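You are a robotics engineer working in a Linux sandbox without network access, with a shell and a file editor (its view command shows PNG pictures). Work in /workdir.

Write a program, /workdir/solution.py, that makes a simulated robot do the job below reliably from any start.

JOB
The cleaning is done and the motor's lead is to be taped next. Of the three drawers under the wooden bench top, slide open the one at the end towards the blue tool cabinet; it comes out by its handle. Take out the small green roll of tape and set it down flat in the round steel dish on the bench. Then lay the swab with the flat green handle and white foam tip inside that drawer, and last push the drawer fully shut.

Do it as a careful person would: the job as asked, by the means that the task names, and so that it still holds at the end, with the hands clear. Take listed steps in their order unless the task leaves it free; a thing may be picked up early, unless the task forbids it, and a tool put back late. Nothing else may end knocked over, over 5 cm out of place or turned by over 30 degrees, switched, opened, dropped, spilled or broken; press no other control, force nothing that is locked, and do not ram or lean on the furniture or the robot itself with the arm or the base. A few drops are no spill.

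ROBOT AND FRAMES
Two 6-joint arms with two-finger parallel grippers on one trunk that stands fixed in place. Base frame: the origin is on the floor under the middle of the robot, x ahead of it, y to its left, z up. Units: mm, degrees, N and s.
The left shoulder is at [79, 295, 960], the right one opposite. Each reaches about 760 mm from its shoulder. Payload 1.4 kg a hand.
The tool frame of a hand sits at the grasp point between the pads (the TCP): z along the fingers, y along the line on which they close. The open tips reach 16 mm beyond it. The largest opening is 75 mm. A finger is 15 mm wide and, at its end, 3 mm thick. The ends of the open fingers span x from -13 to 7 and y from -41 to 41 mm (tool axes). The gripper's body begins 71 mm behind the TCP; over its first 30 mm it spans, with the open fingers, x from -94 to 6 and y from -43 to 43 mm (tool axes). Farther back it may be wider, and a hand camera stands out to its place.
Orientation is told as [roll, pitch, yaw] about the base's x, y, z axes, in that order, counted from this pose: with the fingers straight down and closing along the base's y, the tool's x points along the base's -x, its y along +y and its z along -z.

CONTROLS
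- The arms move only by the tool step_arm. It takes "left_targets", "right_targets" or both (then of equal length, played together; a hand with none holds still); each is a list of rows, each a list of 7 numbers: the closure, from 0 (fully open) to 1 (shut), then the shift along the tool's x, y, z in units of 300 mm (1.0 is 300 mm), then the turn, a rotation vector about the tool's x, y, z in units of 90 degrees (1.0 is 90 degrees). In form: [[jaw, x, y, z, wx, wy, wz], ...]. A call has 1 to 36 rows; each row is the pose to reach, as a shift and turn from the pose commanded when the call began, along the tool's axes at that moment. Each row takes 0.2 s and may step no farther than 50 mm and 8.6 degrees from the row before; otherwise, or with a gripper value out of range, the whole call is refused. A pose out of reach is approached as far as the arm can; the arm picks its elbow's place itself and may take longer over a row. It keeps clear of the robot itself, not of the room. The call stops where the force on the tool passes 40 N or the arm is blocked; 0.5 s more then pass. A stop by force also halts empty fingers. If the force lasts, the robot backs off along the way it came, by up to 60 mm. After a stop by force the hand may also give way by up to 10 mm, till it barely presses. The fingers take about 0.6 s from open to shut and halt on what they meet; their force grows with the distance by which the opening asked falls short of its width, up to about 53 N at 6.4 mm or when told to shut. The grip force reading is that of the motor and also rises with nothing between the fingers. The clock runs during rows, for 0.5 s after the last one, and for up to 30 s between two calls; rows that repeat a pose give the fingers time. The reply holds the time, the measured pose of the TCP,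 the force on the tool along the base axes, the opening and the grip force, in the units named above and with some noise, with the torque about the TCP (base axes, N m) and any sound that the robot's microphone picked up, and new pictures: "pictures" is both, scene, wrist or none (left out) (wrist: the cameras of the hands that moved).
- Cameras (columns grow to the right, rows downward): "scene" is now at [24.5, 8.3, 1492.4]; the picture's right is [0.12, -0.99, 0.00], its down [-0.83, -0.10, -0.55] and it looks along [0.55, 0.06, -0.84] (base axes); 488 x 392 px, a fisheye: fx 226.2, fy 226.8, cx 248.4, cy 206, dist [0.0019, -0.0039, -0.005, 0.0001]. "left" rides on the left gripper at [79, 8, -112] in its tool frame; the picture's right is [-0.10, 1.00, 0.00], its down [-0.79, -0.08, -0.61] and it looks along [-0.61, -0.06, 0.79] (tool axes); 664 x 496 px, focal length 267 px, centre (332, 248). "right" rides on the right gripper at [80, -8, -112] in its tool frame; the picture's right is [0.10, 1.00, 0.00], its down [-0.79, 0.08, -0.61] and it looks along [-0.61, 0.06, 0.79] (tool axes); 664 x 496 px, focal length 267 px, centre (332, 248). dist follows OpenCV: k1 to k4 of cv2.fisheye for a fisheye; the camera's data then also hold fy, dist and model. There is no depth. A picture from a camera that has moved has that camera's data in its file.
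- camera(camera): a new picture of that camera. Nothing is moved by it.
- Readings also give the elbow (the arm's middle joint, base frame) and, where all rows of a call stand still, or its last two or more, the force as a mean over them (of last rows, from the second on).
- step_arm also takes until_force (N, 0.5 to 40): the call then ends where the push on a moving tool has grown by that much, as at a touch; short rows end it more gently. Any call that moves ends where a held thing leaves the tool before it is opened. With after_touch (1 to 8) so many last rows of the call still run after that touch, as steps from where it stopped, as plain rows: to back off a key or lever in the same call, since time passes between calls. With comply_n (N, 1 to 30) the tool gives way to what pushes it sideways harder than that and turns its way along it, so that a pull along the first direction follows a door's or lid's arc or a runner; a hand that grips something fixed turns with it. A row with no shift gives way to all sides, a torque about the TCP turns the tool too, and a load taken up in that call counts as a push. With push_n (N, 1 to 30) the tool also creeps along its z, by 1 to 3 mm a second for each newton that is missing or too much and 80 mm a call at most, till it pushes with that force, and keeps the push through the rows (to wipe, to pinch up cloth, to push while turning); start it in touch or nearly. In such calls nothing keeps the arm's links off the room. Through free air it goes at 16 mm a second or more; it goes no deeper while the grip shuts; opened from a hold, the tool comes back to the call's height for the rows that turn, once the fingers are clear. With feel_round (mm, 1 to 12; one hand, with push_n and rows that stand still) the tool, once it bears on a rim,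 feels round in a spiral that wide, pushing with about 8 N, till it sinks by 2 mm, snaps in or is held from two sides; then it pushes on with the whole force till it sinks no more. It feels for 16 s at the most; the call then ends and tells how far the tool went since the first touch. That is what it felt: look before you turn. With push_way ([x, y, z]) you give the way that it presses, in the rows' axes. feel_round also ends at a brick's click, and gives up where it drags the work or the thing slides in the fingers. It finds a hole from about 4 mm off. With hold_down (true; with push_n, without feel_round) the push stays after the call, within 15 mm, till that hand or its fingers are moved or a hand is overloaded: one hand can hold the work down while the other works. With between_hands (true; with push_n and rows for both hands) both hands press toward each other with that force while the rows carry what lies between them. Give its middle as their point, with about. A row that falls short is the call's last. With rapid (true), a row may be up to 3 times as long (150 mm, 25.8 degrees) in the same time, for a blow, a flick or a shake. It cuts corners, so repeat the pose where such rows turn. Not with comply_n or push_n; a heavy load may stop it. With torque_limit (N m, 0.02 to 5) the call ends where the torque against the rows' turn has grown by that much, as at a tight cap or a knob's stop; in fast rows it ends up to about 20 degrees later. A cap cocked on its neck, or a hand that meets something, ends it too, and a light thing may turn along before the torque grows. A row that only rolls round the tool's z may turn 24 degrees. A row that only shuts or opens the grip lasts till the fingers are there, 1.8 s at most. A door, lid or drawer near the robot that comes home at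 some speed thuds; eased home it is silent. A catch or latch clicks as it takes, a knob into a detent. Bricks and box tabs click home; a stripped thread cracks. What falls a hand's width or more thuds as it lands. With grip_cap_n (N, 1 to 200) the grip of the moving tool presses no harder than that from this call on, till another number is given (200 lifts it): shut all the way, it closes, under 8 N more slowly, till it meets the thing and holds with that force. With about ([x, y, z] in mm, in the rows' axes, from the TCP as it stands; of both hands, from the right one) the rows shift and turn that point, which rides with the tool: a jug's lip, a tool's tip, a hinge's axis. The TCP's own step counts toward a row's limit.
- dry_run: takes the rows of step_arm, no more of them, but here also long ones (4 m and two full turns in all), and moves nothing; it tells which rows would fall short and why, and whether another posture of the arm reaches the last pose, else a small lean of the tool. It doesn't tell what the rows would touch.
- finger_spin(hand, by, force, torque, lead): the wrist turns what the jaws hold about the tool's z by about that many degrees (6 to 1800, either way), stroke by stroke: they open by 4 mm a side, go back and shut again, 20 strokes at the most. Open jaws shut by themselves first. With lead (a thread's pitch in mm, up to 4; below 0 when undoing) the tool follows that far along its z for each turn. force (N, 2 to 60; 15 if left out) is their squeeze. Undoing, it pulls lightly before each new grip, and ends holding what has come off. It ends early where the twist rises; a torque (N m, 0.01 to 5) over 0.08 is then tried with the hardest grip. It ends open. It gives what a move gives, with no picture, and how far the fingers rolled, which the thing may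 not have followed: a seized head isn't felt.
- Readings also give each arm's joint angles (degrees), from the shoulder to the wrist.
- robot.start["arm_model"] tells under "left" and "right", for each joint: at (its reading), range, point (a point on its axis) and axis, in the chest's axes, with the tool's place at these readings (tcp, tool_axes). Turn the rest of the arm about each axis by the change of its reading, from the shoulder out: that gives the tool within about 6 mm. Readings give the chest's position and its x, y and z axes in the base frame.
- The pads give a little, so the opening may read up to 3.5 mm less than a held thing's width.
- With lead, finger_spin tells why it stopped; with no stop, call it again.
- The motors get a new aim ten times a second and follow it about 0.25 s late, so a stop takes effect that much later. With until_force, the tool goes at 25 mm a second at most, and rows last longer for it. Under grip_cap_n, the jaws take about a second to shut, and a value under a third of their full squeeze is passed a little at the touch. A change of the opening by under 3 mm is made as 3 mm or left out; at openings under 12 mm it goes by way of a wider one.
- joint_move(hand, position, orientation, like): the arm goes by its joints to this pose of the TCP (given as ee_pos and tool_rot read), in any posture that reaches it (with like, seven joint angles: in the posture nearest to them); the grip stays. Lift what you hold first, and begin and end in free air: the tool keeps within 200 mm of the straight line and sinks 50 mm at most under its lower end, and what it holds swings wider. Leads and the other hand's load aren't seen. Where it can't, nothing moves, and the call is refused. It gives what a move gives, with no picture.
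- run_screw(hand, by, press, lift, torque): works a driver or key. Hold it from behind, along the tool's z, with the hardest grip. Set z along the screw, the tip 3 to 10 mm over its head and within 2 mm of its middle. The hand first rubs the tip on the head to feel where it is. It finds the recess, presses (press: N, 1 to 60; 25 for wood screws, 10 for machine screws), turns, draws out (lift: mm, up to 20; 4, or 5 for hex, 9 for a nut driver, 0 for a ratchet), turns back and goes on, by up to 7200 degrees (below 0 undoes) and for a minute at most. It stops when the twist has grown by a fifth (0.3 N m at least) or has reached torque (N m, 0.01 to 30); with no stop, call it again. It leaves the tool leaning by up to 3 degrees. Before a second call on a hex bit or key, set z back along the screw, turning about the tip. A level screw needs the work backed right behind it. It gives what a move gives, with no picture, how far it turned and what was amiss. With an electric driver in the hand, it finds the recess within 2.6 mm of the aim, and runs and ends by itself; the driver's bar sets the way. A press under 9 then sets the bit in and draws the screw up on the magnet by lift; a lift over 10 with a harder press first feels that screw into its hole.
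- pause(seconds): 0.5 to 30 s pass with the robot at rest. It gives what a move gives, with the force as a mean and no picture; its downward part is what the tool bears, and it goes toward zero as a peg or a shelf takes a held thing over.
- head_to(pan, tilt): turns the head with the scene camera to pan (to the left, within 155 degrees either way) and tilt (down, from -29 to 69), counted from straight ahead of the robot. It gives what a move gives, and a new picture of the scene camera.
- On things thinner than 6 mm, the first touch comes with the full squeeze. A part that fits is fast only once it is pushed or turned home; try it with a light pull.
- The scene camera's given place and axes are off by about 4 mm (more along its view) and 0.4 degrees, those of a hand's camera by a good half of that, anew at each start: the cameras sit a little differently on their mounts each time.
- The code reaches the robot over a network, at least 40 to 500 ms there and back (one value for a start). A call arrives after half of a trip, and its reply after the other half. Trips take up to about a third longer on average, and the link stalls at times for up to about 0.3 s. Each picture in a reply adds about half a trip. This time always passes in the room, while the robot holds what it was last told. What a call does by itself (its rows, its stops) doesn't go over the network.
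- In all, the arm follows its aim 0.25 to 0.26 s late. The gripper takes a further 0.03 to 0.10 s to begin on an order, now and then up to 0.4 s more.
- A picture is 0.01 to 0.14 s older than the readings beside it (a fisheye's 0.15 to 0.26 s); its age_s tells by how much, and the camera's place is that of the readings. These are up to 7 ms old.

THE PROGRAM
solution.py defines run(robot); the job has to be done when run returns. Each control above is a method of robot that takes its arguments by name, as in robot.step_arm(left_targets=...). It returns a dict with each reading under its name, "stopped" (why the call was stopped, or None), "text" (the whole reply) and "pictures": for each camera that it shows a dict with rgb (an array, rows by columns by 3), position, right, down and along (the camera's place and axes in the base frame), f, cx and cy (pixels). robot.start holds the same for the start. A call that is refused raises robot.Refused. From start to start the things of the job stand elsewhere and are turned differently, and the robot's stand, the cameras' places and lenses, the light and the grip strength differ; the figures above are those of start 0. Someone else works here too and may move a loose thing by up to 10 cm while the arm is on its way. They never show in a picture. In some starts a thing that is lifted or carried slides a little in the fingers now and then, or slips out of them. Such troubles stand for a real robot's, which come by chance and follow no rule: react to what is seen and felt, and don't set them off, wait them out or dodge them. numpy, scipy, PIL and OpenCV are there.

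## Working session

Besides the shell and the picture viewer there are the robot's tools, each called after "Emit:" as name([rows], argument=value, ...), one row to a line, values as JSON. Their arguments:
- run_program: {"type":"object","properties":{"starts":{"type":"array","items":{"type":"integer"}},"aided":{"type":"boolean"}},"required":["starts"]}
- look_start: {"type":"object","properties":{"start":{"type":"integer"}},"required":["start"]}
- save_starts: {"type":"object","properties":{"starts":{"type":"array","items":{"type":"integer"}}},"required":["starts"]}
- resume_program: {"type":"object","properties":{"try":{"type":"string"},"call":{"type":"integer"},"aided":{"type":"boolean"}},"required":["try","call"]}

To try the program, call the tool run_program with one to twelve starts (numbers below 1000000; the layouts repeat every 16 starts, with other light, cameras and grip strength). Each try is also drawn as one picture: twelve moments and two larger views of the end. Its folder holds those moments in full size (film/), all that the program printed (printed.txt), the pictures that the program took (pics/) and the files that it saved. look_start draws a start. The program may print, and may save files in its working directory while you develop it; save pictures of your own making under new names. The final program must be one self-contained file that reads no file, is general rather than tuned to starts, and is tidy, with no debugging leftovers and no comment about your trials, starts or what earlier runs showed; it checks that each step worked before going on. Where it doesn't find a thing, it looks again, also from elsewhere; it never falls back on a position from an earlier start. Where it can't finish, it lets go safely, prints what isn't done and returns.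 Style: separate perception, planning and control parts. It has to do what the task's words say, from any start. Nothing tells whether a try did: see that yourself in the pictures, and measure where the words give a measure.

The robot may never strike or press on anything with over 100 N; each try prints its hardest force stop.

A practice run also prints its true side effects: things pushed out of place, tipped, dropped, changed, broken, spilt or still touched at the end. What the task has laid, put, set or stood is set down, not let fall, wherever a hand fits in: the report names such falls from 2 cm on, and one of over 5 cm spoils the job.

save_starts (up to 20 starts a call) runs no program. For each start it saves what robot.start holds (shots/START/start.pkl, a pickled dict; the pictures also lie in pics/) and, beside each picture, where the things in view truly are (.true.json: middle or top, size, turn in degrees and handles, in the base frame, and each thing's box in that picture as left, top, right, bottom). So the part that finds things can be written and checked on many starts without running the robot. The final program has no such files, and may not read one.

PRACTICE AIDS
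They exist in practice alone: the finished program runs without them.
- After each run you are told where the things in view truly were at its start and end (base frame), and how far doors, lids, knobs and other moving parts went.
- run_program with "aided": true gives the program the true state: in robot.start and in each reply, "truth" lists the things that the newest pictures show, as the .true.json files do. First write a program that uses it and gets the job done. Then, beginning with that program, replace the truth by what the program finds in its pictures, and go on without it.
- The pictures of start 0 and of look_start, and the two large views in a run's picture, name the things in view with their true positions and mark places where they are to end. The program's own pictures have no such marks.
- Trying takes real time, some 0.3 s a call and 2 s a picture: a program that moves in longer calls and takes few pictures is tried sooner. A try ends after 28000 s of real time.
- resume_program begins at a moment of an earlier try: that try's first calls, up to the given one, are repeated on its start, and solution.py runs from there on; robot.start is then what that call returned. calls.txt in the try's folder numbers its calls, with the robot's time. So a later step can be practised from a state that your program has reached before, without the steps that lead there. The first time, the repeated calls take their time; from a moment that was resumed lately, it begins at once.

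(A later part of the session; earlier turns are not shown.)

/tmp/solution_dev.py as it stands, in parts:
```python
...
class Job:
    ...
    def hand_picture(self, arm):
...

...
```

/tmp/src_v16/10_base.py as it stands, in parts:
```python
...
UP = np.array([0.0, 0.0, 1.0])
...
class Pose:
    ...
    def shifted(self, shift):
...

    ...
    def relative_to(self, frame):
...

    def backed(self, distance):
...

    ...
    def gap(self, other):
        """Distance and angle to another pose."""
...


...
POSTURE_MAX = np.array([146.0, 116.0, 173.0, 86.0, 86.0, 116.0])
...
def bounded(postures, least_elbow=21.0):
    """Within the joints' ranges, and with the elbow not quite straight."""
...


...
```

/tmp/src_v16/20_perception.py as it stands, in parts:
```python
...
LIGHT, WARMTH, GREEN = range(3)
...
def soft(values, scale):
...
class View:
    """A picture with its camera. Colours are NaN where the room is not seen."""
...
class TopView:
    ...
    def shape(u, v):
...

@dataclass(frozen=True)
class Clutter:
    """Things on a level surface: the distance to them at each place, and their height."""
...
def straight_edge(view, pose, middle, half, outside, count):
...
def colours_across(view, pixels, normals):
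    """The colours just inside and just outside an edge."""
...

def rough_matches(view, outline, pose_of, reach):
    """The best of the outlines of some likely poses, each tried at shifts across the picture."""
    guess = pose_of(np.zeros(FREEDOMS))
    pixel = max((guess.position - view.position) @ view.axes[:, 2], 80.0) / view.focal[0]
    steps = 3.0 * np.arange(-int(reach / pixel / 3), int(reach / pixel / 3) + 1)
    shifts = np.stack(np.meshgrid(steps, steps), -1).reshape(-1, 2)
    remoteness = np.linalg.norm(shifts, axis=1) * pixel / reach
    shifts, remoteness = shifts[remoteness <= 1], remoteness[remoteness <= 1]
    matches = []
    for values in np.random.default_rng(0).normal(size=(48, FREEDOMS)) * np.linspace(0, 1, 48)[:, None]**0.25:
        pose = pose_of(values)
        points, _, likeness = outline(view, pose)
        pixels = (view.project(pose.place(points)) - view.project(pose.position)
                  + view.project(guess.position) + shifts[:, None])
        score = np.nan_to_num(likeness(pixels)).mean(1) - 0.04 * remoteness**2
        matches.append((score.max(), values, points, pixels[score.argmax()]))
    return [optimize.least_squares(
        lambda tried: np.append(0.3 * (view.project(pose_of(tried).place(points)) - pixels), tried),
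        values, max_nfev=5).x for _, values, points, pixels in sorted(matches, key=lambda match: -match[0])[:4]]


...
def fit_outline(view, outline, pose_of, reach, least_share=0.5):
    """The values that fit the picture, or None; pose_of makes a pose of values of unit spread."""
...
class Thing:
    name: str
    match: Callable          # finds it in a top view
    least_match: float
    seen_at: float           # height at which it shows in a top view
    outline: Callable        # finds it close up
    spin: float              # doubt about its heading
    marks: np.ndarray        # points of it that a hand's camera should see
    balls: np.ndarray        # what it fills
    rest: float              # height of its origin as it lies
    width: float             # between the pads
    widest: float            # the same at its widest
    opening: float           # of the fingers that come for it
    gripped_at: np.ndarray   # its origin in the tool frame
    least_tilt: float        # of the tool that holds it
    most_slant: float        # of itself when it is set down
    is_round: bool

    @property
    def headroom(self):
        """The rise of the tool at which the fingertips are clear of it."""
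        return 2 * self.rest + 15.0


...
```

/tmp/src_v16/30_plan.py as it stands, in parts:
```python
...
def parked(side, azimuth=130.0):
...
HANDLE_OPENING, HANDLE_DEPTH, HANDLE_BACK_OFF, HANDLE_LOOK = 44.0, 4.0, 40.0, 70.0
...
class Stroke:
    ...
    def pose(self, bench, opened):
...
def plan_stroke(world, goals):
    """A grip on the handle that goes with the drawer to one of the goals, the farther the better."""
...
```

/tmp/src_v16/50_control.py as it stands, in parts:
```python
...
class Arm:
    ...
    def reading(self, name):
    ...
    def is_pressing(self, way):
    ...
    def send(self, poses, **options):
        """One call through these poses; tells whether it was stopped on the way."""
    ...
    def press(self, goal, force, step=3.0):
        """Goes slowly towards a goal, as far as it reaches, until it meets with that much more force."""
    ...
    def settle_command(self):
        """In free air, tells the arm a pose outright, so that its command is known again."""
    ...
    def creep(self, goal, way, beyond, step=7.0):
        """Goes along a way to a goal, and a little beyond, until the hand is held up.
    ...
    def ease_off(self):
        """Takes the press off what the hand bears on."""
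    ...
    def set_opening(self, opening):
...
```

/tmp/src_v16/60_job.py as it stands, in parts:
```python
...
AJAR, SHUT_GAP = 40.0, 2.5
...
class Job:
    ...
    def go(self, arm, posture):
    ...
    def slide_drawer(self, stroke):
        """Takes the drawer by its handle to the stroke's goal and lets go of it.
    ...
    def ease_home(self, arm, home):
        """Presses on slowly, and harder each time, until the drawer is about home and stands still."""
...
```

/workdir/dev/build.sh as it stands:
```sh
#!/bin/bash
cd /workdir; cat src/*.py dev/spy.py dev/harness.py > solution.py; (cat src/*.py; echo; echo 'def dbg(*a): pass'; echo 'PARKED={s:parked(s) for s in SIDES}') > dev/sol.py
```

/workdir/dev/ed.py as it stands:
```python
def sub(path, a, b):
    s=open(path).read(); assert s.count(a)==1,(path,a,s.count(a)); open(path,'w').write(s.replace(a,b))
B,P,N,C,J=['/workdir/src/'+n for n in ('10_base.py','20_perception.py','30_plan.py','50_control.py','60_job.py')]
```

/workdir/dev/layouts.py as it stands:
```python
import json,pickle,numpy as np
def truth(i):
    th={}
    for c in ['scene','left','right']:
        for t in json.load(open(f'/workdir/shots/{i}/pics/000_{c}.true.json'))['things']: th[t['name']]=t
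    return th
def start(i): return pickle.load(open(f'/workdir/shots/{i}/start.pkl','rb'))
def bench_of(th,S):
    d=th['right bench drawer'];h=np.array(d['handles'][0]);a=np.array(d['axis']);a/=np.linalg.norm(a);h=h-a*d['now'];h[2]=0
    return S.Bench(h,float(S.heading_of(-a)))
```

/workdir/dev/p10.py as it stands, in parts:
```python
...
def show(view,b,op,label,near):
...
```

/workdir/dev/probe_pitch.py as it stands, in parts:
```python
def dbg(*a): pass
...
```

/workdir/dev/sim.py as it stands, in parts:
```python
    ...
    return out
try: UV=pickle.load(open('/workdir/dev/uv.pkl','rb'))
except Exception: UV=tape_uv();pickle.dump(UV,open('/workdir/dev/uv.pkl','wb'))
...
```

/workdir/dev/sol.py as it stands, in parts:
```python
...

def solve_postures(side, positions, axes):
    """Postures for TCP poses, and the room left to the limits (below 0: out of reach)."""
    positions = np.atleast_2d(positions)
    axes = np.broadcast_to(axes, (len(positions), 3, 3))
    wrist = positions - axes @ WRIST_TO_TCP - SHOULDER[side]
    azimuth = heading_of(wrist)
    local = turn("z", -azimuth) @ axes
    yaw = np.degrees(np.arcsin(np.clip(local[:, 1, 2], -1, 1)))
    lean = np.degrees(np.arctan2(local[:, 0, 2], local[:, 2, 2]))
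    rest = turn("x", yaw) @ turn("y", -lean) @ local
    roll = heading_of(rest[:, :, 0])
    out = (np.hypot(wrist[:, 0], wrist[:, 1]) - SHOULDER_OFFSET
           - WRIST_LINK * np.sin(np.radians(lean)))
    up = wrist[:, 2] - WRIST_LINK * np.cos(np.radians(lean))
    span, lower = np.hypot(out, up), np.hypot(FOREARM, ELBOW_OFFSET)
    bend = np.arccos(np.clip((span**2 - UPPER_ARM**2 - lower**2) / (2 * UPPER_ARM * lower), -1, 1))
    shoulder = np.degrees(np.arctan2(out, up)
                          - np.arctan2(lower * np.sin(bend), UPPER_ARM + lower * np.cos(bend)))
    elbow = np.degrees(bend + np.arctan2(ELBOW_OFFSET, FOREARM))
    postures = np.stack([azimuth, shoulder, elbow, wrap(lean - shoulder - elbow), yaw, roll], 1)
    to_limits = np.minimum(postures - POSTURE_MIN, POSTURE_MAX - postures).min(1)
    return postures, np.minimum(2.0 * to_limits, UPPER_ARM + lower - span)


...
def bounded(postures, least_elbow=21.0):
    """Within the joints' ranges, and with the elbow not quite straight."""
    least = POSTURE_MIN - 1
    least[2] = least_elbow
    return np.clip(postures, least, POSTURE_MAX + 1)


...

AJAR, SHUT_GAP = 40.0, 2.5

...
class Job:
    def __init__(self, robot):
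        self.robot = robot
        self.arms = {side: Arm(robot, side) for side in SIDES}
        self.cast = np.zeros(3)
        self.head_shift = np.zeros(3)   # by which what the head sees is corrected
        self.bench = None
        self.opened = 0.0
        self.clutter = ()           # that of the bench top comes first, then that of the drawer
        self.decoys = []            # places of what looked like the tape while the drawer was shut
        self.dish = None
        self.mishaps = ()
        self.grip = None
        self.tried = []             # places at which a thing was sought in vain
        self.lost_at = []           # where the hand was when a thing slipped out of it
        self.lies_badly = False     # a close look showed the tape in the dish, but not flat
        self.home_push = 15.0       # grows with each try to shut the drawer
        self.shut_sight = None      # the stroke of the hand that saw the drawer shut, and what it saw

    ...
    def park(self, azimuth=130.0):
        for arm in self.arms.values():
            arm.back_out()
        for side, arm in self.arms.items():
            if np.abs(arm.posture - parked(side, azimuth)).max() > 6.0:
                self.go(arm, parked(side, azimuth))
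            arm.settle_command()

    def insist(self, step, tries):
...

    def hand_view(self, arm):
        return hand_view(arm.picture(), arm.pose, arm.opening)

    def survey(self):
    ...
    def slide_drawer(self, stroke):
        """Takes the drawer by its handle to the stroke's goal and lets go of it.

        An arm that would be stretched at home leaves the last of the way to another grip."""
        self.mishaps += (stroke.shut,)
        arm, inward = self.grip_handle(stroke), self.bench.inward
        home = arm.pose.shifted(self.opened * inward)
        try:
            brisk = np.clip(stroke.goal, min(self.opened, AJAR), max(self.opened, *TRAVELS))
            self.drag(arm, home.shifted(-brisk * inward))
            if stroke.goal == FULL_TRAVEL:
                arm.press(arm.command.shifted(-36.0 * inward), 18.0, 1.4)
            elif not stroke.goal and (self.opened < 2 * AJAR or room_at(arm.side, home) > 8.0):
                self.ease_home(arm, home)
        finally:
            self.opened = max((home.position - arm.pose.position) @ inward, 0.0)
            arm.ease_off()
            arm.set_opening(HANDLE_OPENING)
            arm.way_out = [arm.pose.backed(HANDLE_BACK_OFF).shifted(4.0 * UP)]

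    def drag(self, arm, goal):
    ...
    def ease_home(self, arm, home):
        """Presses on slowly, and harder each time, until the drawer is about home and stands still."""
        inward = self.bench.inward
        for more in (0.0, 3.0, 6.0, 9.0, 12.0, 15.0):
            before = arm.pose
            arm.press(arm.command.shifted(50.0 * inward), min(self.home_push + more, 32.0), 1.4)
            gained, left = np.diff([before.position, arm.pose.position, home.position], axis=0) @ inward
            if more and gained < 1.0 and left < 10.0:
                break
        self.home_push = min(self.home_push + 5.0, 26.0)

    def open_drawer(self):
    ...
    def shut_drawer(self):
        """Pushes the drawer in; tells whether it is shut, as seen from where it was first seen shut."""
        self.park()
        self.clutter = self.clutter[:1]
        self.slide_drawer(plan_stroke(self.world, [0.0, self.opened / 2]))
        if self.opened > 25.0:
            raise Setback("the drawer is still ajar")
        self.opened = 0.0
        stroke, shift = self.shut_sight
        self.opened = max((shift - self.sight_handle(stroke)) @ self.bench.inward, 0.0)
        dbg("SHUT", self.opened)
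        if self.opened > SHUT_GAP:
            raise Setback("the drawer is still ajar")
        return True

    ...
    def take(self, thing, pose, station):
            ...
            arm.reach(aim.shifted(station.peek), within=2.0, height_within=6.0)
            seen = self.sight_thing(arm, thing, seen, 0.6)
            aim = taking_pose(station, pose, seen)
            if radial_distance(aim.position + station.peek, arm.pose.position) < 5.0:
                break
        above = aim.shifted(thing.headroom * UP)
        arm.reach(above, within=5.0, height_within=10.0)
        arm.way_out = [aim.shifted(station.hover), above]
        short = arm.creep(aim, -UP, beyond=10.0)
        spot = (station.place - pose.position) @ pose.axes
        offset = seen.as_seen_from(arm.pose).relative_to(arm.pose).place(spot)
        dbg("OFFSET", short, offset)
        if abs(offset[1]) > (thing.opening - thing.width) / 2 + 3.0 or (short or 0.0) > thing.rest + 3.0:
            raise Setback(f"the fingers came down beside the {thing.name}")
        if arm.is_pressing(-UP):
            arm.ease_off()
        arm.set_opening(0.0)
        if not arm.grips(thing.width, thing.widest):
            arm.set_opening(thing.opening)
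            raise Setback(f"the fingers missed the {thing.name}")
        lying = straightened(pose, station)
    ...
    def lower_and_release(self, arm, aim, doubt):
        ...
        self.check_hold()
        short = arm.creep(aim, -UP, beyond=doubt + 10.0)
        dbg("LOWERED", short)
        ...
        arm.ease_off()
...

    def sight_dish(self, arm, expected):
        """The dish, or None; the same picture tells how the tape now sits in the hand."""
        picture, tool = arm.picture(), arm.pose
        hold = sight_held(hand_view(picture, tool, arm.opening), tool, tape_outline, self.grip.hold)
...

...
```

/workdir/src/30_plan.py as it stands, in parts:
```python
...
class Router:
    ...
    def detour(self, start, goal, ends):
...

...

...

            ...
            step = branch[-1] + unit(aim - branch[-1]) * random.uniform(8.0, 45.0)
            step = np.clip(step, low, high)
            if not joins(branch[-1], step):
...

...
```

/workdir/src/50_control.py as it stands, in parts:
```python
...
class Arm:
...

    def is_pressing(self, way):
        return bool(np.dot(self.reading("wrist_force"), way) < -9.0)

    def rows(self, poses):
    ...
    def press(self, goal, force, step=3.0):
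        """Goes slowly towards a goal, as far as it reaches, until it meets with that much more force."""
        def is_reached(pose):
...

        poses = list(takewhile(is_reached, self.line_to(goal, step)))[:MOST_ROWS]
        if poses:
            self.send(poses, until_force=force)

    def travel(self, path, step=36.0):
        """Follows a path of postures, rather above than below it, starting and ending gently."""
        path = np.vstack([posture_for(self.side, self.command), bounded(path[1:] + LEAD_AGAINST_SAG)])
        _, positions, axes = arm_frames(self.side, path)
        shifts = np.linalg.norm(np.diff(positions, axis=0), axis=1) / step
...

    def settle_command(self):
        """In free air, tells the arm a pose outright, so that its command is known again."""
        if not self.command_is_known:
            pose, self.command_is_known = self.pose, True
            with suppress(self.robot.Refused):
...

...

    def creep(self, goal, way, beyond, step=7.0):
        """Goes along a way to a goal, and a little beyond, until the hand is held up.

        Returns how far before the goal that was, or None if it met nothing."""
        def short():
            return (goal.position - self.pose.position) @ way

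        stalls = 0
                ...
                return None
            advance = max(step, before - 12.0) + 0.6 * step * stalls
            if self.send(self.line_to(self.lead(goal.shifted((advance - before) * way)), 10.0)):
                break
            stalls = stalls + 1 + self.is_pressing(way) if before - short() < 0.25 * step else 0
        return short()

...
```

Emit:
run_program(starts=[129], aided=true)

```text
start 129: the program crashed; ended at 39 s after 18 calls; force stops 1, the hardest at 40 N; side effects: none; picture: runs/023_start129/film.png
truly, at the start (base frame, mm): right bench drawer middle [607.0, 99.0, 691.0], slid to 0.0 (shut 0.0, open 330.0); steel parts dish middle [709.0, 69.0, 813.0], turned -128.0 degrees; foam swab middle [416.0, -4.0, 806.0], turned -179.0 degrees; felt oiler middle [543.0, -133.0, 807.0], turned -132.0 degrees; new belt clip middle [675.0, -273.0, 810.0], turned -135.0 degrees
truly, at the end (base frame, mm): right bench drawer middle [607.0, 99.0, 691.0], slid to 0.0 (shut 0.0, open 330.0); steel parts dish middle [709.0, 69.0, 813.0], turned -128.0 degrees; foam swab middle [416.0, -4.0, 806.0], turned -179.0 degrees; felt oiler middle [543.0, -133.0, 807.0], turned -132.0 degrees; new belt clip middle [675.0, -273.0, 810.0], turned -135.0 degrees; new drive belt middle [754.0, -180.0, 804.0]
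truly, parts that move: right bench drawer slides from 0 (shut) to 330 (open) mm: 0 at the start, 0 to 0 on the way, 0 at the end
[-41.  25.  60.  65.   5. -41.] c-q [ 0.1  0.9 -0.6 -0.1  0.2  0.1] known True []
[-41.  35.  34.  70.   5. -41.] c-q [-0.2  0.7 -0.4  0.5 -0.  -0.3] known True []
[-41.  35.  34.  82.   5. -41.] c-q [-0.  -0.3  1.3  2.4  0.2 -0.2] known True []
[-41.  35.  34.  86.   5. -41.] c-q [ 0.1 -0.2  0.1  5.3  0.1 -0.1] known True []
[-41.  25.  60.  65.   0.   0.] c-q [ 0.1 -0.6  0.2 -0.4 -0.6  0.7] known True []
[-41.  35.  34.  70.   0.   0.] c-q [-0.1  0.7 -0.7  0.5 -0.  -0.2] known True []
[-41.  35.  34.  82.   0.   0.] c-q [-0.   0.2 -0.2  2.1  0.1 -0. ] known True []
[-41.  35.  34.  86.   0.   0.] c-q [ 0.1 -0.1  0.6  5.6  0.1  0.2] known True []
[  0.  25.  60.  65.   5. -41.] c-q [ 0.  -0.5  0.  -0.4  0.1 -0.2] known True []
[  0.  35.  34.  70.   5. -41.] c-q [ 0.   0.8 -0.5  0.6  0.  -0. ] known True []
[  0.  35.  34.  82.   5. -41.] c-q [-0.   0.   0.3  5.1  0.2 -0.1] known True []
[  0.  35.  34.  86.   5. -41.] c-q [-0.1 -0.6  1.3  8.5  0.1 -0.1] known True []
[-41.  45.  60.  65.   5. -41.] c-q [-0.1  0.8  0.2 -0.6  0.1  0.2] known True []
[-41.  55.  34.  70.   5. -41.] c-q [-0.   1.3 -1.9  1.2 -0.2 -0.1] known True []
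[-41.  55.  34.  82.   5. -41.] c-q [ 0.1 -0.1  0.1  4.  -0.  -0.1] known True []
[-41.  55.  34.  86.   5. -41.] c-q [ 0.  -0.2  0.1  8.2  0.1 -0.1] known True []
Traceback (most recent call last):
  File "solution.py", line 2306, in run
    to([-41,55,21,87,5,-41]);to([-41,45,50,65,5,-41]);to([-41,40,60,65,5,-41])
    ~~^^^^^^^^^^^^^^^^^^^^^^
  File "solution.py", line 2301, in to
    a.follow([pose_at('left',r) for r in rows])
    ~~~~~~~~^^^^^^^^^^^^^^^^^^^^^^^^^^^^^^^^^^^
  File "solution.py", line 1739, in follow
    raise Setback(f"the {self.side} arm was stopped on its way")
<run_path>.Setback: the left arm was stopped on its way
```

```bash
cd /workdir/dev && cat > /tmp/e1.py <<'E'
import sys;sys.path.insert(0,'/workdir/dev')
from ed import *
# pitch limit
sub(B,'''def solve_postures(side, positions, axes):''','''def upper_limits(postures):
    """The straighter the elbow, the less far the wrist bends down."""
    limits = np.broadcast_to(POSTURE_MAX, np.shape(postures)).copy()
    limits[..., 3] = np.minimum(limits[..., 3], 68.0 + 0.22 * np.asarray(postures)[..., 2])
    return limits


def solve_postures(side, positions, axes):''')
sub(B,'POSTURE_MAX - postures).min(1)','upper_limits(postures) - postures).min(1)')
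sub(B,'''    return np.clip(postures, least, POSTURE_MAX + 1)''','''    postures = np.maximum(postures, least)
    return np.minimum(postures, upper_limits(postures) + 1)''')
# camera error
sub(P,'''def rough_matches(''','''def fingers_outline(view, tool):
    """The inner and outer edges of the open fingers, against whatever lies behind them."""
    flanks = (([-25.0, 38.3, -6.0], [-13.0, 1.05, -14.0], -1), ([6.0, 49.0, -21.0], [0.0, 3.6, -9.0], 1))
    edges = [(np.multiply(middle, [1, sign, 1]), np.multiply(half, [1, sign, 1]), [0, sign * outside, 0], 16)
             for middle, half, outside in flanks for sign in (-1, 1)]
    points, normals = map(np.vstack, zip(*(straight_edge(view, tool, *edge) for edge in edges)))

    def likeness(pixels):
        step = np.abs(np.subtract(*colours_across(view, pixels, normals)))
        return 0.7 * soft(step[..., LIGHT], 0.4) + 0.5 * soft(step[..., WARMTH], 0.2)
    return points, normals, likeness


def rough_matches(''')
sub(P,'''@dataclass(frozen=True)
class Sighting:''','''def camera_error(picture, tool):
    """By how much a hand's camera is told to sit amiss, in the tool's axes, as its open fingers show."""
    def pose_of(values):
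        return tool.shifted(tool.axes @ values[:3] * 2.3)

    values = fit_outline(View(picture), fingers_outline, pose_of, 9.0, 0.6)
    return np.zeros(3) if values is None else pose_of(values).relative_to(tool).position


@dataclass(frozen=True)
class Sighting:''')
sub(J,'''        self.cast = np.zeros(3)
''','''        self.camera_errors = {side: camera_error(robot.start["pictures"][side], arm.pose)
                              for side, arm in self.arms.items()}
        dbg("CAMERAS", self.camera_errors)
        self.cast = np.zeros(3)
''')
sub(J,'''    def hand_view(self, arm):
        return hand_view(arm.picture(), arm.pose, arm.opening)
''','''    def hand_picture(self, arm):
        picture = arm.picture()
        return {**picture, "position": picture["position"] - arm.pose.axes @ self.camera_errors[arm.side]}

    def hand_view(self, arm):
        return hand_view(self.hand_picture(arm), arm.pose, arm.opening)
''')
sub(J,'picture, tool = arm.picture(), arm.pose','picture, tool = self.hand_picture(arm), arm.pose')
# command resync
sub(C,'''        """In free air, tells the arm a pose outright, so that its command is known again."""
        if not self.command_is_known:
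''','''        """In free air, tells the arm a pose outright if its command is in doubt, as when it is far off it."""
        distance, angle = self.pose.gap(self.command)
        if not self.command_is_known or distance > 22.0 or angle > 3.5:
''')
sub(C,'''        """Follows a path of postures, rather above than below it, starting and ending gently."""
''','''        """Follows a path of postures, rather above than below it, starting and ending gently."""
        self.settle_command()
''')
sub(J,'''                self.go(arm, parked(side, azimuth))
            arm.settle_command()
''','''                self.go(arm, parked(side, azimuth))
''')
# creep
sub(C,'''    def creep(self, goal, way, beyond, step=7.0):
        """Goes along a way to a goal, and a little beyond, until the hand is held up.

        Returns how far before the goal that was, or None if it met nothing."""
        def short():
            return (goal.position - self.pose.position) @ way
''','''    def lower(self, goal, beyond, near=12.0, step=7.0):
        """Goes down to a goal, step by step once it is near, and a little beyond, until the hand is held up.

        Returns how far before the goal that was, or None if it met nothing."""
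        def short():
            return self.pose.position[2] - goal.position[2]
''')
sub(C,'max(step, before - 12.0)','max(step, before - near)')
sub(C,'goal.shifted((advance - before) * way)','goal.shifted((before - advance) * UP)')
sub(C,'stalls + 1 + self.is_pressing(way)','stalls + 1 + self.is_borne')
sub(C,'''    def is_pressing(self, way):
        return bool(np.dot(self.reading("wrist_force"), way) < -9.0)
''','''    @property
    def is_borne(self):
        return self.reading("wrist_force")[2] > 9.0
''')
sub(J,'arm.creep(aim, -UP, beyond=10.0)','arm.lower(aim, beyond=10.0, near=thing.headroom)')
sub(J,'arm.is_pressing(-UP)','arm.is_borne')
sub(J,'arm.creep(aim, -UP, beyond=doubt + 10.0)','arm.lower(aim, beyond=doubt + 10.0)')
# shutting
sub(C,'''        """Goes slowly towards a goal, as far as it reaches, until it meets with that much more force."""''','''        """Goes slowly towards a goal, as far as it reaches; tells whether that much more force stopped it."""''')
sub(C,'''        if poses:
            self.send(poses, until_force=force)''','''        return bool(poses) and self.send(poses, until_force=force)''')
sub(J,'AJAR, SHUT_GAP = 40.0, 2.5','''AJAR = 40.0
SEEN_GAP, FELT_GAP = 2.5, 7.0   # the most that a shut drawer may seem to stand out, unless or if it was felt to shut''')
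sub(J,'''        """Takes the drawer by its handle to the stroke's goal and lets go of it.
''','''        """Takes the drawer by its handle to the stroke's goal and lets go; tells whether it was felt to shut.
''')
sub(J,'''        home = arm.pose.shifted(self.opened * inward)
''','''        home, felt_shut = arm.pose.shifted(self.opened * inward), False
''')
sub(J,'''                self.ease_home(arm, home)
''','''                felt_shut = self.ease_home(arm, home)
''')
sub(J,'''            arm.ease_off()
            arm.set_opening(HANDLE_OPENING)
            arm.way_out = [arm.pose.backed(HANDLE_BACK_OFF).shifted(4.0 * UP)]
''','''            if felt_shut:       # the fingers open under a light push, so that they do not draw it out again
                arm.press(arm.pose.shifted(12.0 * inward), 30.0, 1.4)
            else:
                arm.ease_off()
            arm.set_opening(HANDLE_OPENING)
            arm.way_out = [arm.pose.backed(HANDLE_BACK_OFF).shifted(4.0 * UP)]
        return felt_shut
''')
sub(J,'''        """Presses on slowly, and harder each time, until the drawer is about home and stands still."""
        inward = self.bench.inward
        for more in (0.0, 3.0, 6.0, 9.0, 12.0, 15.0):
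            before = arm.pose
            arm.press(arm.command.shifted(50.0 * inward), min(self.home_push + more, 32.0), 1.4)
            gained, left = np.diff([before.position, arm.pose.position, home.position], axis=0) @ inward
            if more and gained < 1.0 and left < 10.0:
                break
        self.home_push = min(self.home_push + 5.0, 26.0)
''','''        """Presses on slowly, and harder each time; tells whether the drawer stands firm, about at home."""
        inward, least = self.bench.inward, self.home_push
        self.home_push = min(least + 4.0, 23.0)
        for force in np.minimum(least + 3.0 * np.arange(6), 29.0):
            before = arm.pose
            is_firm = arm.press(arm.command.shifted(50.0 * inward), float(force), 1.4)
            gained, left = np.diff([before.position, arm.pose.position, home.position], axis=0) @ inward
            if force > least and gained < 1.0 and left < 10.0:
                return is_firm
        return False
''')
sub(J,'''        self.slide_drawer(plan_stroke(self.world, [0.0, self.opened / 2]))
''','''        felt_shut = self.slide_drawer(plan_stroke(self.world, [0.0, self.opened / 2]))
''')
sub(J,'''        dbg("SHUT", self.opened)
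        if self.opened > SHUT_GAP:''','''        dbg("SHUT", self.opened, felt_shut)
        if self.opened > (FELT_GAP if felt_shut else SEEN_GAP):''')
E
python /tmp/e1.py && ./build.sh && cat sim.py | head -60; grep -n "POSTURE_MAX" ../src/*.py
```

```text
from data import *
from layouts import truth
from dataclasses import replace
import time,pickle
HEAD=pickle.load(open('/workdir/shots/0/start.pkl','rb'))['pictures']['scene']
def head_axes(pan,tilt):
    R=S.turn('z',pan)@S.turn('y',tilt);return dict(along=R[:,0],right=-R[:,1],down=-R[:,2])
def fake(b,us,vs,z,discs,height):
    top=S.TopView([],b,us,vs,z);m=np.zeros(top.u.shape,bool)
    for c,r in discs: m|=S.radial_distance(top.points,c)<r
    view=S.scene_view(dict(HEAD,**head_axes(S.heading_of(b.to_base([-50.,60,0])),55)),np.zeros(3),S.PARKED);top=S.TopView([view],b,us,vs,z)
    return S.Clutter(top,m,height)
def tape_uv():
    out={}
    for d in runs('01[467]'):
        L=log(d);th=next(truth_at(L,i) for i in range(len(L)) if 'insulating tape' in truth_at(L,i))
        if 'insulating tape' in th:
            b=bench_of(th);out[int(d.split('start')[-1])%16]=b.to_bench(th['insulating tape']['centre'])+[0,th['right bench drawer']['now'],0]
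    return out
try: UV=pickle.load(open('/workdir/dev/uv.pkl','rb'))
except Exception: UV=tape_uv();pickle.dump(UV,open('/workdir/dev/uv.pkl','wb'))
def desc(st):
    q,room=S.solve_postures(st.side,st.tool.position,st.tool.axes)
    return f"{st.side[0]} t{st.tilt:.0f} r{S.radial_distance(st.place,S.SHOULDER[st.side]):.0f} z{st.tool.position[2]:.0f} roll{q[0,5]:.0f} room{room[0]:.0f} hov{st.hover[2]:.0f}/{st.peek[2]:.0f}"
def worlds(b,opened,dish,other):
    cb=fake(b,b.span,(20,560),805,[(b.to_base([u,313,0]),14) for u in range(-440,-320,10)]+[(b.to_base([100,500,0]),115)]+other,832)
    cd=fake(b,(-196,196),(54-opened,60),675,[(b.to_base([-102,138-opened,0]),60)],696)
    ce=fake(b,(-196,196),(54-opened,60),675,[(b.to_base([99,257-opened,0]),62),(b.to_base([-71,278-opened,0]),45)],730)
    return S.World(S.PARKED,b,opened,(cb,cd,ce),dish)
def trial(b,tape,dish,swab,oiler,short=12):
    g=S.plan_stroke(S.World(S.PARKED,b),S.TRAVELS);opened=g.goal-short;out=f"{g.side[0]}{g.goal}"
    for thing in (S.TAPE,S.SWAB):
        P=S.Pose(b.to_base(tape-[0,opened,0]),np.eye(3)) if thing is S.TAPE else swab
        other=oiler+([(swab.place([x,0,0]),12) for x in range(-60,61,10)] if thing is S.TAPE else [])
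        t0=time.time();out+=f"\n    {thing.name}:"
        for k in range(5):
            W=worlds(b,opened,dish,other);I=S.Itinerary(W,thing)
            take=I.taking(P);st=S.plan_access(W,thing,P,take)
            if st: out+=f" (c{take and take.cost} slide {st.side[0]}{st.goal})";P=P.shifted((opened-st.goal+4)*b.inward);opened=st.goal-4;continue
            put=take and I.setting(take.side,take.tilt)
            if not put: out+=f" FAIL take {S.taking_stations(W,thing,P).cost.min():.0f} goal {I.ends[0][0].cost.min():.0f}";break
            a,f,_=W.clearances(take.side,S.posture_for(take.side,take.tool),thing.opening,working=True)
            out+=f" [{desc(take)} a{a[0]:.0f} f{f[0]:.0f} > {desc(put)}] c{take.cost:.0f}"
            if put.is_goal: break
            P=S.Pose(put.place,S.turn('z',S.heading_of(put.tool.axes[:,1])-90))
        out+=f" (g{I.ends[0][0].cost.min():.0f}) {time.time()-t0:.0f}s"
    g=S.plan_stroke(S.World(S.PARKED,b,opened),[0.,opened/2]);out+=f"  shut {g.side[0]}{g.goal}"
    return out
def layout(i):
    th=truth(i);b=bench_of(th);dish=np.array(th['steel parts dish']['centre'])*[1,1,0]+[0,0,800]
    sw=S.Pose(np.array(th['foam swab']['centre'])*[1,1,0]+[0,0,806],S.turn('z',th['foam swab']['yaw']))
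    o=th.get('felt oiler');oil=[(np.array(o['centre'])+x*S.direction(o['yaw']),11) for x in range(-65,66,10)] if o else []
    return b,UV.get(i,np.array([140,110,677.]))-[0,2,0],dish,sw,oil
if __name__=='__main__':
    for i in map(int,sys.argv[1:]): print(i,trial(*layout(i)),flush=True)
../src/10_base.py:174:POSTURE_MAX = np.array([146.0, 116.0, 173.0, 86.0, 86.0, 116.0])
../src/10_base.py:208:    limits = np.broadcast_to(POSTURE_MAX, np.shape(postures)).copy()
../src/30_plan.py:209:        high = np.minimum(np.maximum(start, goal) + 50, POSTURE_MAX - 4)
```

```bash
cd /workdir/dev && python - <<'E'
from ed import *
sub(N,'step = np.clip(step, low, high)','step = bounded(np.clip(step, low, high))')
E
./build.sh; (OMP_NUM_THREADS=1 python sim.py 0 1 2 3 4 5 6 7 > /tmp/s1.txt & OMP_NUM_THREADS=1 python sim.py 8 9 10 11 12 13 14 15 > /tmp/s2.txt; wait); cat /tmp/s1.txt /tmp/s2.txt | sed 's/roll[-0-9]* //g; s/ hov[0-9/]*//g; s/ z[0-9]*//g' | cut -c1-220
```

```text
0 l310.0
    tape: [l t30 r584 room37 a25 f13 > l t40 r633 room26] c14 (g9) 1s
    swab: [l t30 r405 room122 a59 f40 > l t30 r594 room26] c8 (g3) 10s  shut l0.0
1 l310.0
    tape: [l t25 r271 room69 a18 f8 > l t50 r689 room9] c42 (g26) 6s
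    swab: [l t5 r468 room40 a74 f40 > l t5 r293 room99] c4 (g1) 8s  shut l0.0
2 l290.0
    tape: [r t20 r506 room62 a18 f13 > r t45 r656 room23] c27 (g12) 1s
    swab: [r t15 r520 room25 a76 f40 > r t15 r519 room36] c6 (g2) 9s  shut l0.0
3 r310.0
    tape: [l t40 r651 room10 a7 f9 > l t35 r599 room39] c28 (g7) 1s
    swab: [l t35 r376 room109 a47 f40 > l t35 r621 room16] c13 (g2) 9s  shut r0.0
4 l310.0
    tape: [l t35 r605 room36 a19 f14 > l t55 r698 room17] c47 (g36) 7s
    swab: [l t50 r654 room22 a20 f40 > l t45 r624 room20] c28 (g3) 7s  shut l0.0
5 l310.0
    tape: [r t25 r520 room38 a7 f4 > r t40 r628 room31] c30 (g9) 1s
    swab: [r t5 r423 room68 a71 f40 > r t5 r492 room24] c7 (g1) 8s  shut l0.0
6 l310.0
    tape: [l t-5 r480 room29 a23 f17 > l t0 r358 room73] c7 (g3) 2s
    swab: [l t10 r316 room107 a50 f40 > l t10 r507 room29] c5 (g2) 5s  shut l0.0
7 l310.0
    tape: (c105.18384586241682 slide r328.0) [r t35 r569 room18 a12 f1 > r t35 r508 room31] c97 [l t40 r618 room19 a7 f5 > l t40 r635 room22] c30 (g10) 29s
    swab: [l t20 r527 room31 a73 f40 > l t20 r635 room28] c24 (g6) 6s  shut l0.0
8 l270.0
    tape: [r t0 r404 room106 a24 f14 > r t-10 r508 room35] c70 [r t50 r508 room114 a26 f23 > r t60 r712 room17] c51 (g44) 21s
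    swab: [r t0 r469 room40 a73 f40 > r t0 r442 room49] c4 (g2) 10s  shut l0.0
9 r310.0
    tape: [r t35 r543 room74 a19 f17 > r t45 r658 room22] c53 [l t45 r498 room121 a27 f12 > l t50 r678 room11] c29 (g24) 6s
    swab: [l t5 r469 room36 a75 f40 > l t5 r459 room48] c35 [r t45 r659 room21 a67 f40 > r t40 r578 room61] c18 (g4) 15s  shut r0.0
10 l310.0
    tape: [l t50 r666 room25 a10 f8 > l t50 r682 room9] c38 (g26) 6s
    swab: [l t40 r558 room22 a35 f40 > l t35 r594 room46] c17 (g3) 8s  shut l0.0
11 l290.0
    tape: [r t-5 r415 room68 a21 f3 > r t0 r440 room35] c44 [r t45 r440 room90 a31 f40 > r t45 r648 room31] c16 (g12) 7s
    swab: [r t35 r620 room17 a47 f40 > r t30 r519 room90] c29 (g2) 9s  shut l0.0
12 l290.0
    tape: [r t20 r502 room41 a18 f9 > r t40 r640 room19] c22 (g10) 1s
    swab: [r t30 r505 room104 a59 f40 > r t30 r586 room20] c10 (g1) 10s  shut l0.0
13 l310.0
    tape: [r t20 r512 room63 a18 f15 > r t30 r595 room21] c12 (g5) 2s
    swab: [r t5 r431 room64 a71 f40 > r t5 r492 room24] c7 (g1) 10s  shut l0.0
14 l290.0
    tape: [r t25 r453 room62 a7 f6 > r t45 r671 room9] c41 (g19) 3s
    swab: [r t15 r509 room36 a75 f40 > r t15 r519 room36] c6 (g2) 8s  shut l0.0
15 l310.0
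    tape: [r t-5 r403 room70 a26 f14 > r t-5 r374 room54] c65 [r t50 r374 room47 a26 f40 > r t60 r714 room16] c50 (g44) 26s
    swab: [r t20 r531 room30 a76 f40 > r t20 r482 room97] c8 (g2) 9s  shut l0.0
```

Emit:
run_program(starts=[133,134,129,119,138,144,147,148,152,153,155,159], aided=true)

```text
start 133: the program ran to its end; ended at 342 s after 126 calls; force stops 0; side effects: none; picture: runs/024_start133/film.png
truly, at the start (base frame, mm): right bench drawer middle [607.0, -43.0, 691.0], slid to 0.0 (shut 0.0, open 330.0); steel parts dish middle [668.0, -143.0, 813.0], turned 52.0 degrees; foam swab middle [466.0, -181.0, 806.0], turned -129.0 degrees; felt oiler middle [533.0, -284.0, 807.0], turned -132.0 degrees; new belt clip middle [675.0, -414.0, 810.0], turned -135.0 degrees
truly, at the end (base frame, mm): right bench drawer middle [607.0, -43.0, 691.0], slid to -0.0 (shut 0.0, open 330.0); insulating tape middle [670.0, -141.0, 813.0], turned 37.0 degrees; steel parts dish middle [668.0, -143.0, 813.0], turned 52.0 degrees
truly, parts that move: right bench drawer slides from 0 (shut) to 330 (open) mm: 0 at the start, 0 to 308.1 on the way, -0 at the end; middle bench drawer slides from 0 (shut) to 330 (open) mm: 0 at the start, 0 to 0 on the way, 0 at the end; spray bottle trigger turns from 0 (shut) to 20 (open) degrees: -0 at the start, -0 to -0 on the way, -0 at the end
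Done: the tape is in the dish, and the swab is in the shut drawer.

start 134: the program ran to its end; ended at 291 s after 134 calls; force stops 0; side effects: none; picture: runs/024_start134/film.png
truly, at the start (base frame, mm): right bench drawer middle [501.0, 610.0, 691.0], slid to 0.0 (shut 0.0, open 330.0); steel parts dish middle [206.0, 627.0, 813.0], turned -12.0 degrees; foam swab middle [307.0, 497.0, 806.0], turned 11.0 degrees; star screwdriver middle [116.0, 735.0, 813.0], turned 90.0 degrees; middle bench drawer middle [80.0, 610.0, 691.0], slid to 0.0 (shut 0.0, open 330.0); felt oiler middle [426.0, 728.0, 807.0], turned 3.0 degrees; motor lead plug middle [-25.0, 799.0, 806.0], turned 180.0 degrees
truly, at the end (base frame, mm): right bench drawer middle [501.0, 610.0, 691.0], slid to -0.0 (shut 0.0, open 330.0); insulating tape middle [209.0, 636.0, 813.0], turned -15.0 degrees; steel parts dish middle [206.0, 627.0, 813.0], turned -12.0 degrees; sponge middle [-200.0, 785.0, 816.0]; middle bench drawer middle [80.0, 610.0, 691.0], slid to 0.0 (shut 0.0, open 330.0); left bench drawer middle [-341.0, 610.0, 691.0], slid to 0.0 (shut 0.0, open 330.0)
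truly, parts that move: right bench drawer slides from 0 (shut) to 330 (open) mm: 0 at the start, 0 to 292.3 on the way, -0 at the end; middle bench drawer slides from 0 (shut) to 330 (open) mm: 0 at the start, 0 to 0 on the way, 0 at the end; left bench drawer slides from 0 (shut) to 330 (open) mm: 0 at the start, 0 to 0 on the way, 0 at the end; motor pulley turns from 0 (shut) to 360 (open) degrees: -0 at the start, -0 to -0 on the way, -0 at the end
Done: the tape is in the dish, and the swab is in the shut drawer.

start 129: the program ran to its end; ended at 305 s after 125 calls; force stops 0; side effects: none; picture: runs/024_start129/film.png
truly, at the start (base frame, mm): right bench drawer middle [607.0, 99.0, 691.0], slid to 0.0 (shut 0.0, open 330.0); steel parts dish middle [709.0, 69.0, 813.0], turned -128.0 degrees; foam swab middle [416.0, -4.0, 806.0], turned -179.0 degrees; felt oiler middle [543.0, -133.0, 807.0], turned -132.0 degrees; new belt clip middle [675.0, -273.0, 810.0], turned -135.0 degrees
truly, at the end (base frame, mm): right bench drawer middle [607.0, 99.0, 691.0], slid to -0.0 (shut 0.0, open 330.0); insulating tape middle [709.0, 70.0, 813.0], turned -43.0 degrees; steel parts dish middle [709.0, 69.0, 813.0], turned -128.0 degrees
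truly, parts that move: right bench drawer slides from 0 (shut) to 330 (open) mm: 0 at the start, 0 to 297.8 on the way, -0 at the end; middle bench drawer slides from 0 (shut) to 330 (open) mm: 0 at the start, 0 to 0 on the way, 0 at the end
Done: the tape is in the dish, and the swab is in the shut drawer.

start 119: the program ran to its end; ended at 545 s after 249 calls; force stops 0; side effects: none; picture: runs/024_start119/film.png
truly, at the start (base frame, mm): right bench drawer middle [821.0, 183.0, 691.0], slid to 0.0 (shut 0.0, open 330.0); steel parts dish middle [693.0, 357.0, 813.0], turned 142.0 degrees; foam swab middle [573.0, 418.0, 806.0], turned -123.0 degrees; sponge middle [449.0, 803.0, 816.0]; star screwdriver middle [637.0, 544.0, 813.0], turned 45.0 degrees; middle bench drawer middle [523.0, 481.0, 691.0], slid to 0.0 (shut 0.0, open 330.0); left bench drawer middle [225.0, 778.0, 691.0], slid to 0.0 (shut 0.0, open 330.0)
truly, at the end (base frame, mm): right bench drawer middle [821.0, 183.0, 691.0], slid to 0.0 (shut 0.0, open 330.0); insulating tape middle [696.0, 359.0, 813.0], turned 27.0 degrees; steel parts dish middle [693.0, 357.0, 813.0], turned 142.0 degrees
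truly, parts that move: right bench drawer slides from 0 (shut) to 330 (open) mm: 0 at the start, 0 to 330 on the way, 0 at the end; middle bench drawer slides from 0 (shut) to 330 (open) mm: 0 at the start, 0 to 0 on the way, 0 at the end; left bench drawer slides from 0 (shut) to 330 (open) mm: 0 at the start, 0 to 0 on the way, 0 at the end; motor pulley turns from 0 (shut) to 360 (open) degrees: -0 at the start, -0 to -0 on the way, -0 at the end; tester power switch turns from -12 (shut) to 12 (open) degrees: -12 at the start, -12 to -12 on the way, -12 at the end; volts dial turns from 0 (shut) to 240 (open) degrees: 0 at the start, 0 to 0 on the way, 0 at the end
Done: the tape is in the dish, and the swab is in the shut drawer.

start 138: the program ran to its end; ended at 364 s after 130 calls; force stops 0; side effects: none; picture: runs/024_start138/film.png
truly, at the start (base frame, mm): right bench drawer middle [750.0, 254.0, 691.0], slid to 0.0 (shut 0.0, open 330.0); steel parts dish middle [713.0, 496.0, 813.0], turned 20.0 degrees; foam swab middle [611.0, 389.0, 806.0], turned -66.0 degrees; middle bench drawer middle [452.0, 551.0, 691.0], slid to 0.0 (shut 0.0, open 330.0); star screwdriver middle [567.0, 615.0, 813.0], turned 45.0 degrees
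truly, at the end (base frame, mm): right bench drawer middle [750.0, 254.0, 691.0], slid to -0.0 (shut 0.0, open 330.0); insulating tape middle [715.0, 501.0, 813.0], turned 166.0 degrees; steel parts dish middle [713.0, 497.0, 813.0], turned 20.0 degrees
truly, parts that move: right bench drawer slides from 0 (shut) to 330 (open) mm: 0 at the start, 0 to 268.3 on the way, -0 at the end; middle bench drawer slides from 0 (shut) to 330 (open) mm: 0 at the start, 0 to 0 on the way, 0 at the end; left bench drawer slides from 0 (shut) to 330 (open) mm: 0 at the start, 0 to 0 on the way, 0 at the end
Done: the tape is in the dish, and the swab is in the shut drawer.

start 144: the program ran to its end; ended at 343 s after 137 calls; force stops 0; side effects: none; picture: runs/024_start144/film.png
truly, at the start (base frame, mm): right bench drawer middle [750.0, 254.0, 691.0], slid to 0.0 (shut 0.0, open 330.0); steel parts dish middle [691.0, 347.0, 813.0], turned 125.0 degrees; foam swab middle [439.0, 443.0, 806.0], turned -30.0 degrees; middle bench drawer middle [452.0, 551.0, 691.0], slid to 0.0 (shut 0.0, open 330.0)
truly, at the end (base frame, mm): right bench drawer middle [750.0, 254.0, 691.0], slid to 0.0 (shut 0.0, open 330.0); insulating tape middle [698.0, 345.0, 813.0], turned 111.0 degrees; steel parts dish middle [692.0, 347.0, 813.0], turned 125.0 degrees
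truly, parts that move: right bench drawer slides from 0 (shut) to 330 (open) mm: 0 at the start, 0 to 293 on the way, 0 at the end; middle bench drawer slides from 0 (shut) to 330 (open) mm: 0 at the start, 0 to 0 on the way, 0 at the end; left bench drawer slides from 0 (shut) to 330 (open) mm: 0 at the start, 0 to 0 on the way, 0 at the end
setback #74: the swab is not where it was
Done: the tape is in the dish, and the swab is in the shut drawer.

start 147: the program ran to its end; ended at 317 s after 125 calls; force stops 0; side effects: none; picture: runs/024_start147/film.png
truly, at the start (base frame, mm): right bench drawer middle [715.0, 148.0, 691.0], slid to 0.0 (shut 0.0, open 330.0); steel parts dish middle [650.0, 396.0, 813.0], turned -54.0 degrees; foam swab middle [430.0, 236.0, 806.0], turned 114.0 degrees; star screwdriver middle [531.0, 509.0, 813.0], turned 45.0 degrees; middle bench drawer middle [417.0, 445.0, 691.0], slid to 0.0 (shut 0.0, open 330.0); sponge middle [343.0, 767.0, 816.0]; left bench drawer middle [119.0, 743.0, 691.0], slid to 0.0 (shut 0.0, open 330.0); motor lead middle [575.0, 723.0, 803.0]
truly, at the end (base frame, mm): right bench drawer middle [715.0, 148.0, 691.0], slid to -0.0 (shut 0.0, open 330.0); insulating tape middle [660.0, 393.0, 813.0], turned -125.0 degrees; steel parts dish middle [652.0, 394.0, 813.0], turned -56.0 degrees; foam swab middle [747.0, 84.0, 674.0], turned 135.0 degrees; left bench drawer middle [119.0, 743.0, 691.0], slid to 0.0 (shut 0.0, open 330.0)
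truly, parts that move: right bench drawer slides from 0 (shut) to 330 (open) mm: 0 at the start, 0 to 307.3 on the way, -0 at the end; middle bench drawer slides from 0 (shut) to 330 (open) mm: 0 at the start, 0 to 0 on the way, 0 at the end; left bench drawer slides from 0 (shut) to 330 (open) mm: 0 at the start, 0 to 0 on the way, 0 at the end; motor pulley turns from 0 (shut) to 360 (open) degrees: -0 at the start, -0 to -0 on the way, -0 at the end; volts dial turns from 0 (shut) to 240 (open) degrees: 0 at the start, 0 to 0 on the way, 0 at the end
Done: the tape is in the dish, and the swab is in the shut drawer.

start 148: the program ran to its end; ended at 373 s after 141 calls; force stops 0; side effects: none; picture: runs/024_start148/film.png
truly, at the start (base frame, mm): right bench drawer middle [750.0, 254.0, 691.0], slid to 0.0 (shut 0.0, open 330.0); steel parts dish middle [745.0, 482.0, 813.0], turned -162.0 degrees; foam swab middle [708.0, 209.0, 806.0], turned 34.0 degrees
truly, at the end (base frame, mm): right bench drawer middle [750.0, 254.0, 691.0], slid to -0.0 (shut 0.0, open 330.0); insulating tape middle [747.0, 484.0, 813.0], turned -26.0 degrees; steel parts dish middle [745.0, 482.0, 813.0], turned -162.0 degrees
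truly, parts that move: right bench drawer slides from 0 (shut) to 330 (open) mm: 0 at the start, 0 to 295.3 on the way, -0 at the end; middle bench drawer slides from 0 (shut) to 330 (open) mm: 0 at the start, 0 to 0 on the way, 0 at the end; left bench drawer slides from 0 (shut) to 330 (open) mm: 0 at the start, 0 to 0 on the way, 0 at the end
setback #72: the swab is not where it was
Done: the tape is in the dish, and the swab is in the shut drawer.

start 152: the program ran to its end; ended at 473 s after 170 calls; force stops 0; side effects: none; picture: runs/024_start152/film.png
truly, at the start (base frame, mm): right bench drawer middle [678.0, -184.0, 691.0], slid to 0.0 (shut 0.0, open 330.0); steel parts dish middle [775.0, -199.0, 813.0], turned 61.0 degrees; foam swab middle [515.0, -188.0, 806.0], turned -83.0 degrees
truly, at the end (base frame, mm): right bench drawer middle [678.0, -184.0, 691.0], slid to -0.0 (shut 0.0, open 330.0); insulating tape middle [756.0, -207.0, 813.0], turned -149.0 degrees; steel parts dish middle [770.0, -202.0, 813.0], turned 60.0 degrees
truly, parts that move: right bench drawer slides from 0 (shut) to 330 (open) mm: 0 at the start, 0 to 263.8 on the way, -0 at the end; middle bench drawer slides from 0 (shut) to 330 (open) mm: 0 at the start, 0 to 0 on the way, 0 at the end
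Done: the tape is in the dish, and the swab is in the shut drawer.

start 153: the program ran to its end; ended at 488 s after 192 calls; force stops 0; side effects: none; picture: runs/024_start153/film.png
truly, at the start (base frame, mm): right bench drawer middle [821.0, 42.0, 691.0], slid to 0.0 (shut 0.0, open 330.0); steel parts dish middle [725.0, 167.0, 813.0], turned 41.0 degrees; foam swab middle [525.0, 237.0, 806.0], turned 153.0 degrees
truly, at the end (base frame, mm): right bench drawer middle [821.0, 42.0, 691.0], slid to -0.0 (shut 0.0, open 330.0); insulating tape middle [731.0, 168.0, 813.0], turned -44.0 degrees; steel parts dish middle [726.0, 167.0, 813.0], turned 41.0 degrees; foam swab middle [854.0, -60.0, 674.0], turned 136.0 degrees
truly, parts that move: right bench drawer slides from 0 (shut) to 330 (open) mm: 0 at the start, 0 to 306.1 on the way, -0 at the end; middle bench drawer slides from 0 (shut) to 330 (open) mm: 0 at the start, 0 to 0 on the way, 0 at the end; left bench drawer slides from 0 (shut) to 330 (open) mm: 0 at the start, 0 to 0 on the way, 0 at the end
setback #102: the swab is not where it was
Done: the tape is in the dish, and the swab is in the shut drawer.

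start 155: the program ran to its end; ended at 387 s after 154 calls; force stops 0; side effects: none; picture: runs/024_start155/film.png
truly, at the start (base frame, mm): right bench drawer middle [678.0, -114.0, 691.0], slid to 0.0 (shut 0.0, open 330.0); steel parts dish middle [690.0, -147.0, 813.0], turned -177.0 degrees; foam swab middle [627.0, -17.0, 806.0], turned -133.0 degrees; felt oiler middle [623.0, -335.0, 807.0], turned -132.0 degrees
truly, at the end (base frame, mm): right bench drawer middle [678.0, -114.0, 691.0], slid to -0.0 (shut 0.0, open 330.0); insulating tape middle [685.0, -151.0, 813.0], turned 33.0 degrees; steel parts dish middle [688.0, -149.0, 813.0], turned -175.0 degrees
truly, parts that move: right bench drawer slides from 0 (shut) to 330 (open) mm: 0 at the start, 0 to 283.5 on the way, -0 at the end; middle bench drawer slides from 0 (shut) to 330 (open) mm: 0 at the start, 0 to 0 on the way, 0 at the end
Done: the tape is in the dish, and the swab is in the shut drawer.

start 159: the program ran to its end; ended at 464 s after 180 calls; force stops 0; side effects: none; picture: runs/024_start159/film.png
truly, at the start (base frame, mm): right bench drawer middle [607.0, -113.0, 691.0], slid to 0.0 (shut 0.0, open 330.0); steel parts dish middle [758.0, -107.0, 813.0], turned 26.0 degrees; foam swab middle [548.0, -90.0, 806.0], turned -120.0 degrees; felt oiler middle [605.0, -283.0, 807.0], turned -132.0 degrees; new belt clip middle [675.0, -485.0, 810.0], turned -135.0 degrees
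truly, at the end (base frame, mm): right bench drawer middle [607.0, -113.0, 691.0], slid to -0.0 (shut 0.0, open 330.0); insulating tape middle [742.0, -111.0, 813.0], turned -2.0 degrees; steel parts dish middle [751.0, -109.0, 813.0], turned 25.0 degrees
truly, parts that move: right bench drawer slides from 0 (shut) to 330 (open) mm: 0 at the start, 0 to 304.3 on the way, -0 at the end; middle bench drawer slides from 0 (shut) to 330 (open) mm: 0 at the start, 0 to 0 on the way, 0 at the end; motor pulley turns from 0 (shut) to 360 (open) degrees: -0 at the start, -0 to -0 on the way, -0 at the end
setback #78: the tape is not where it was
Done: the tape is in the dish, and the swab is in the shut drawer.
```

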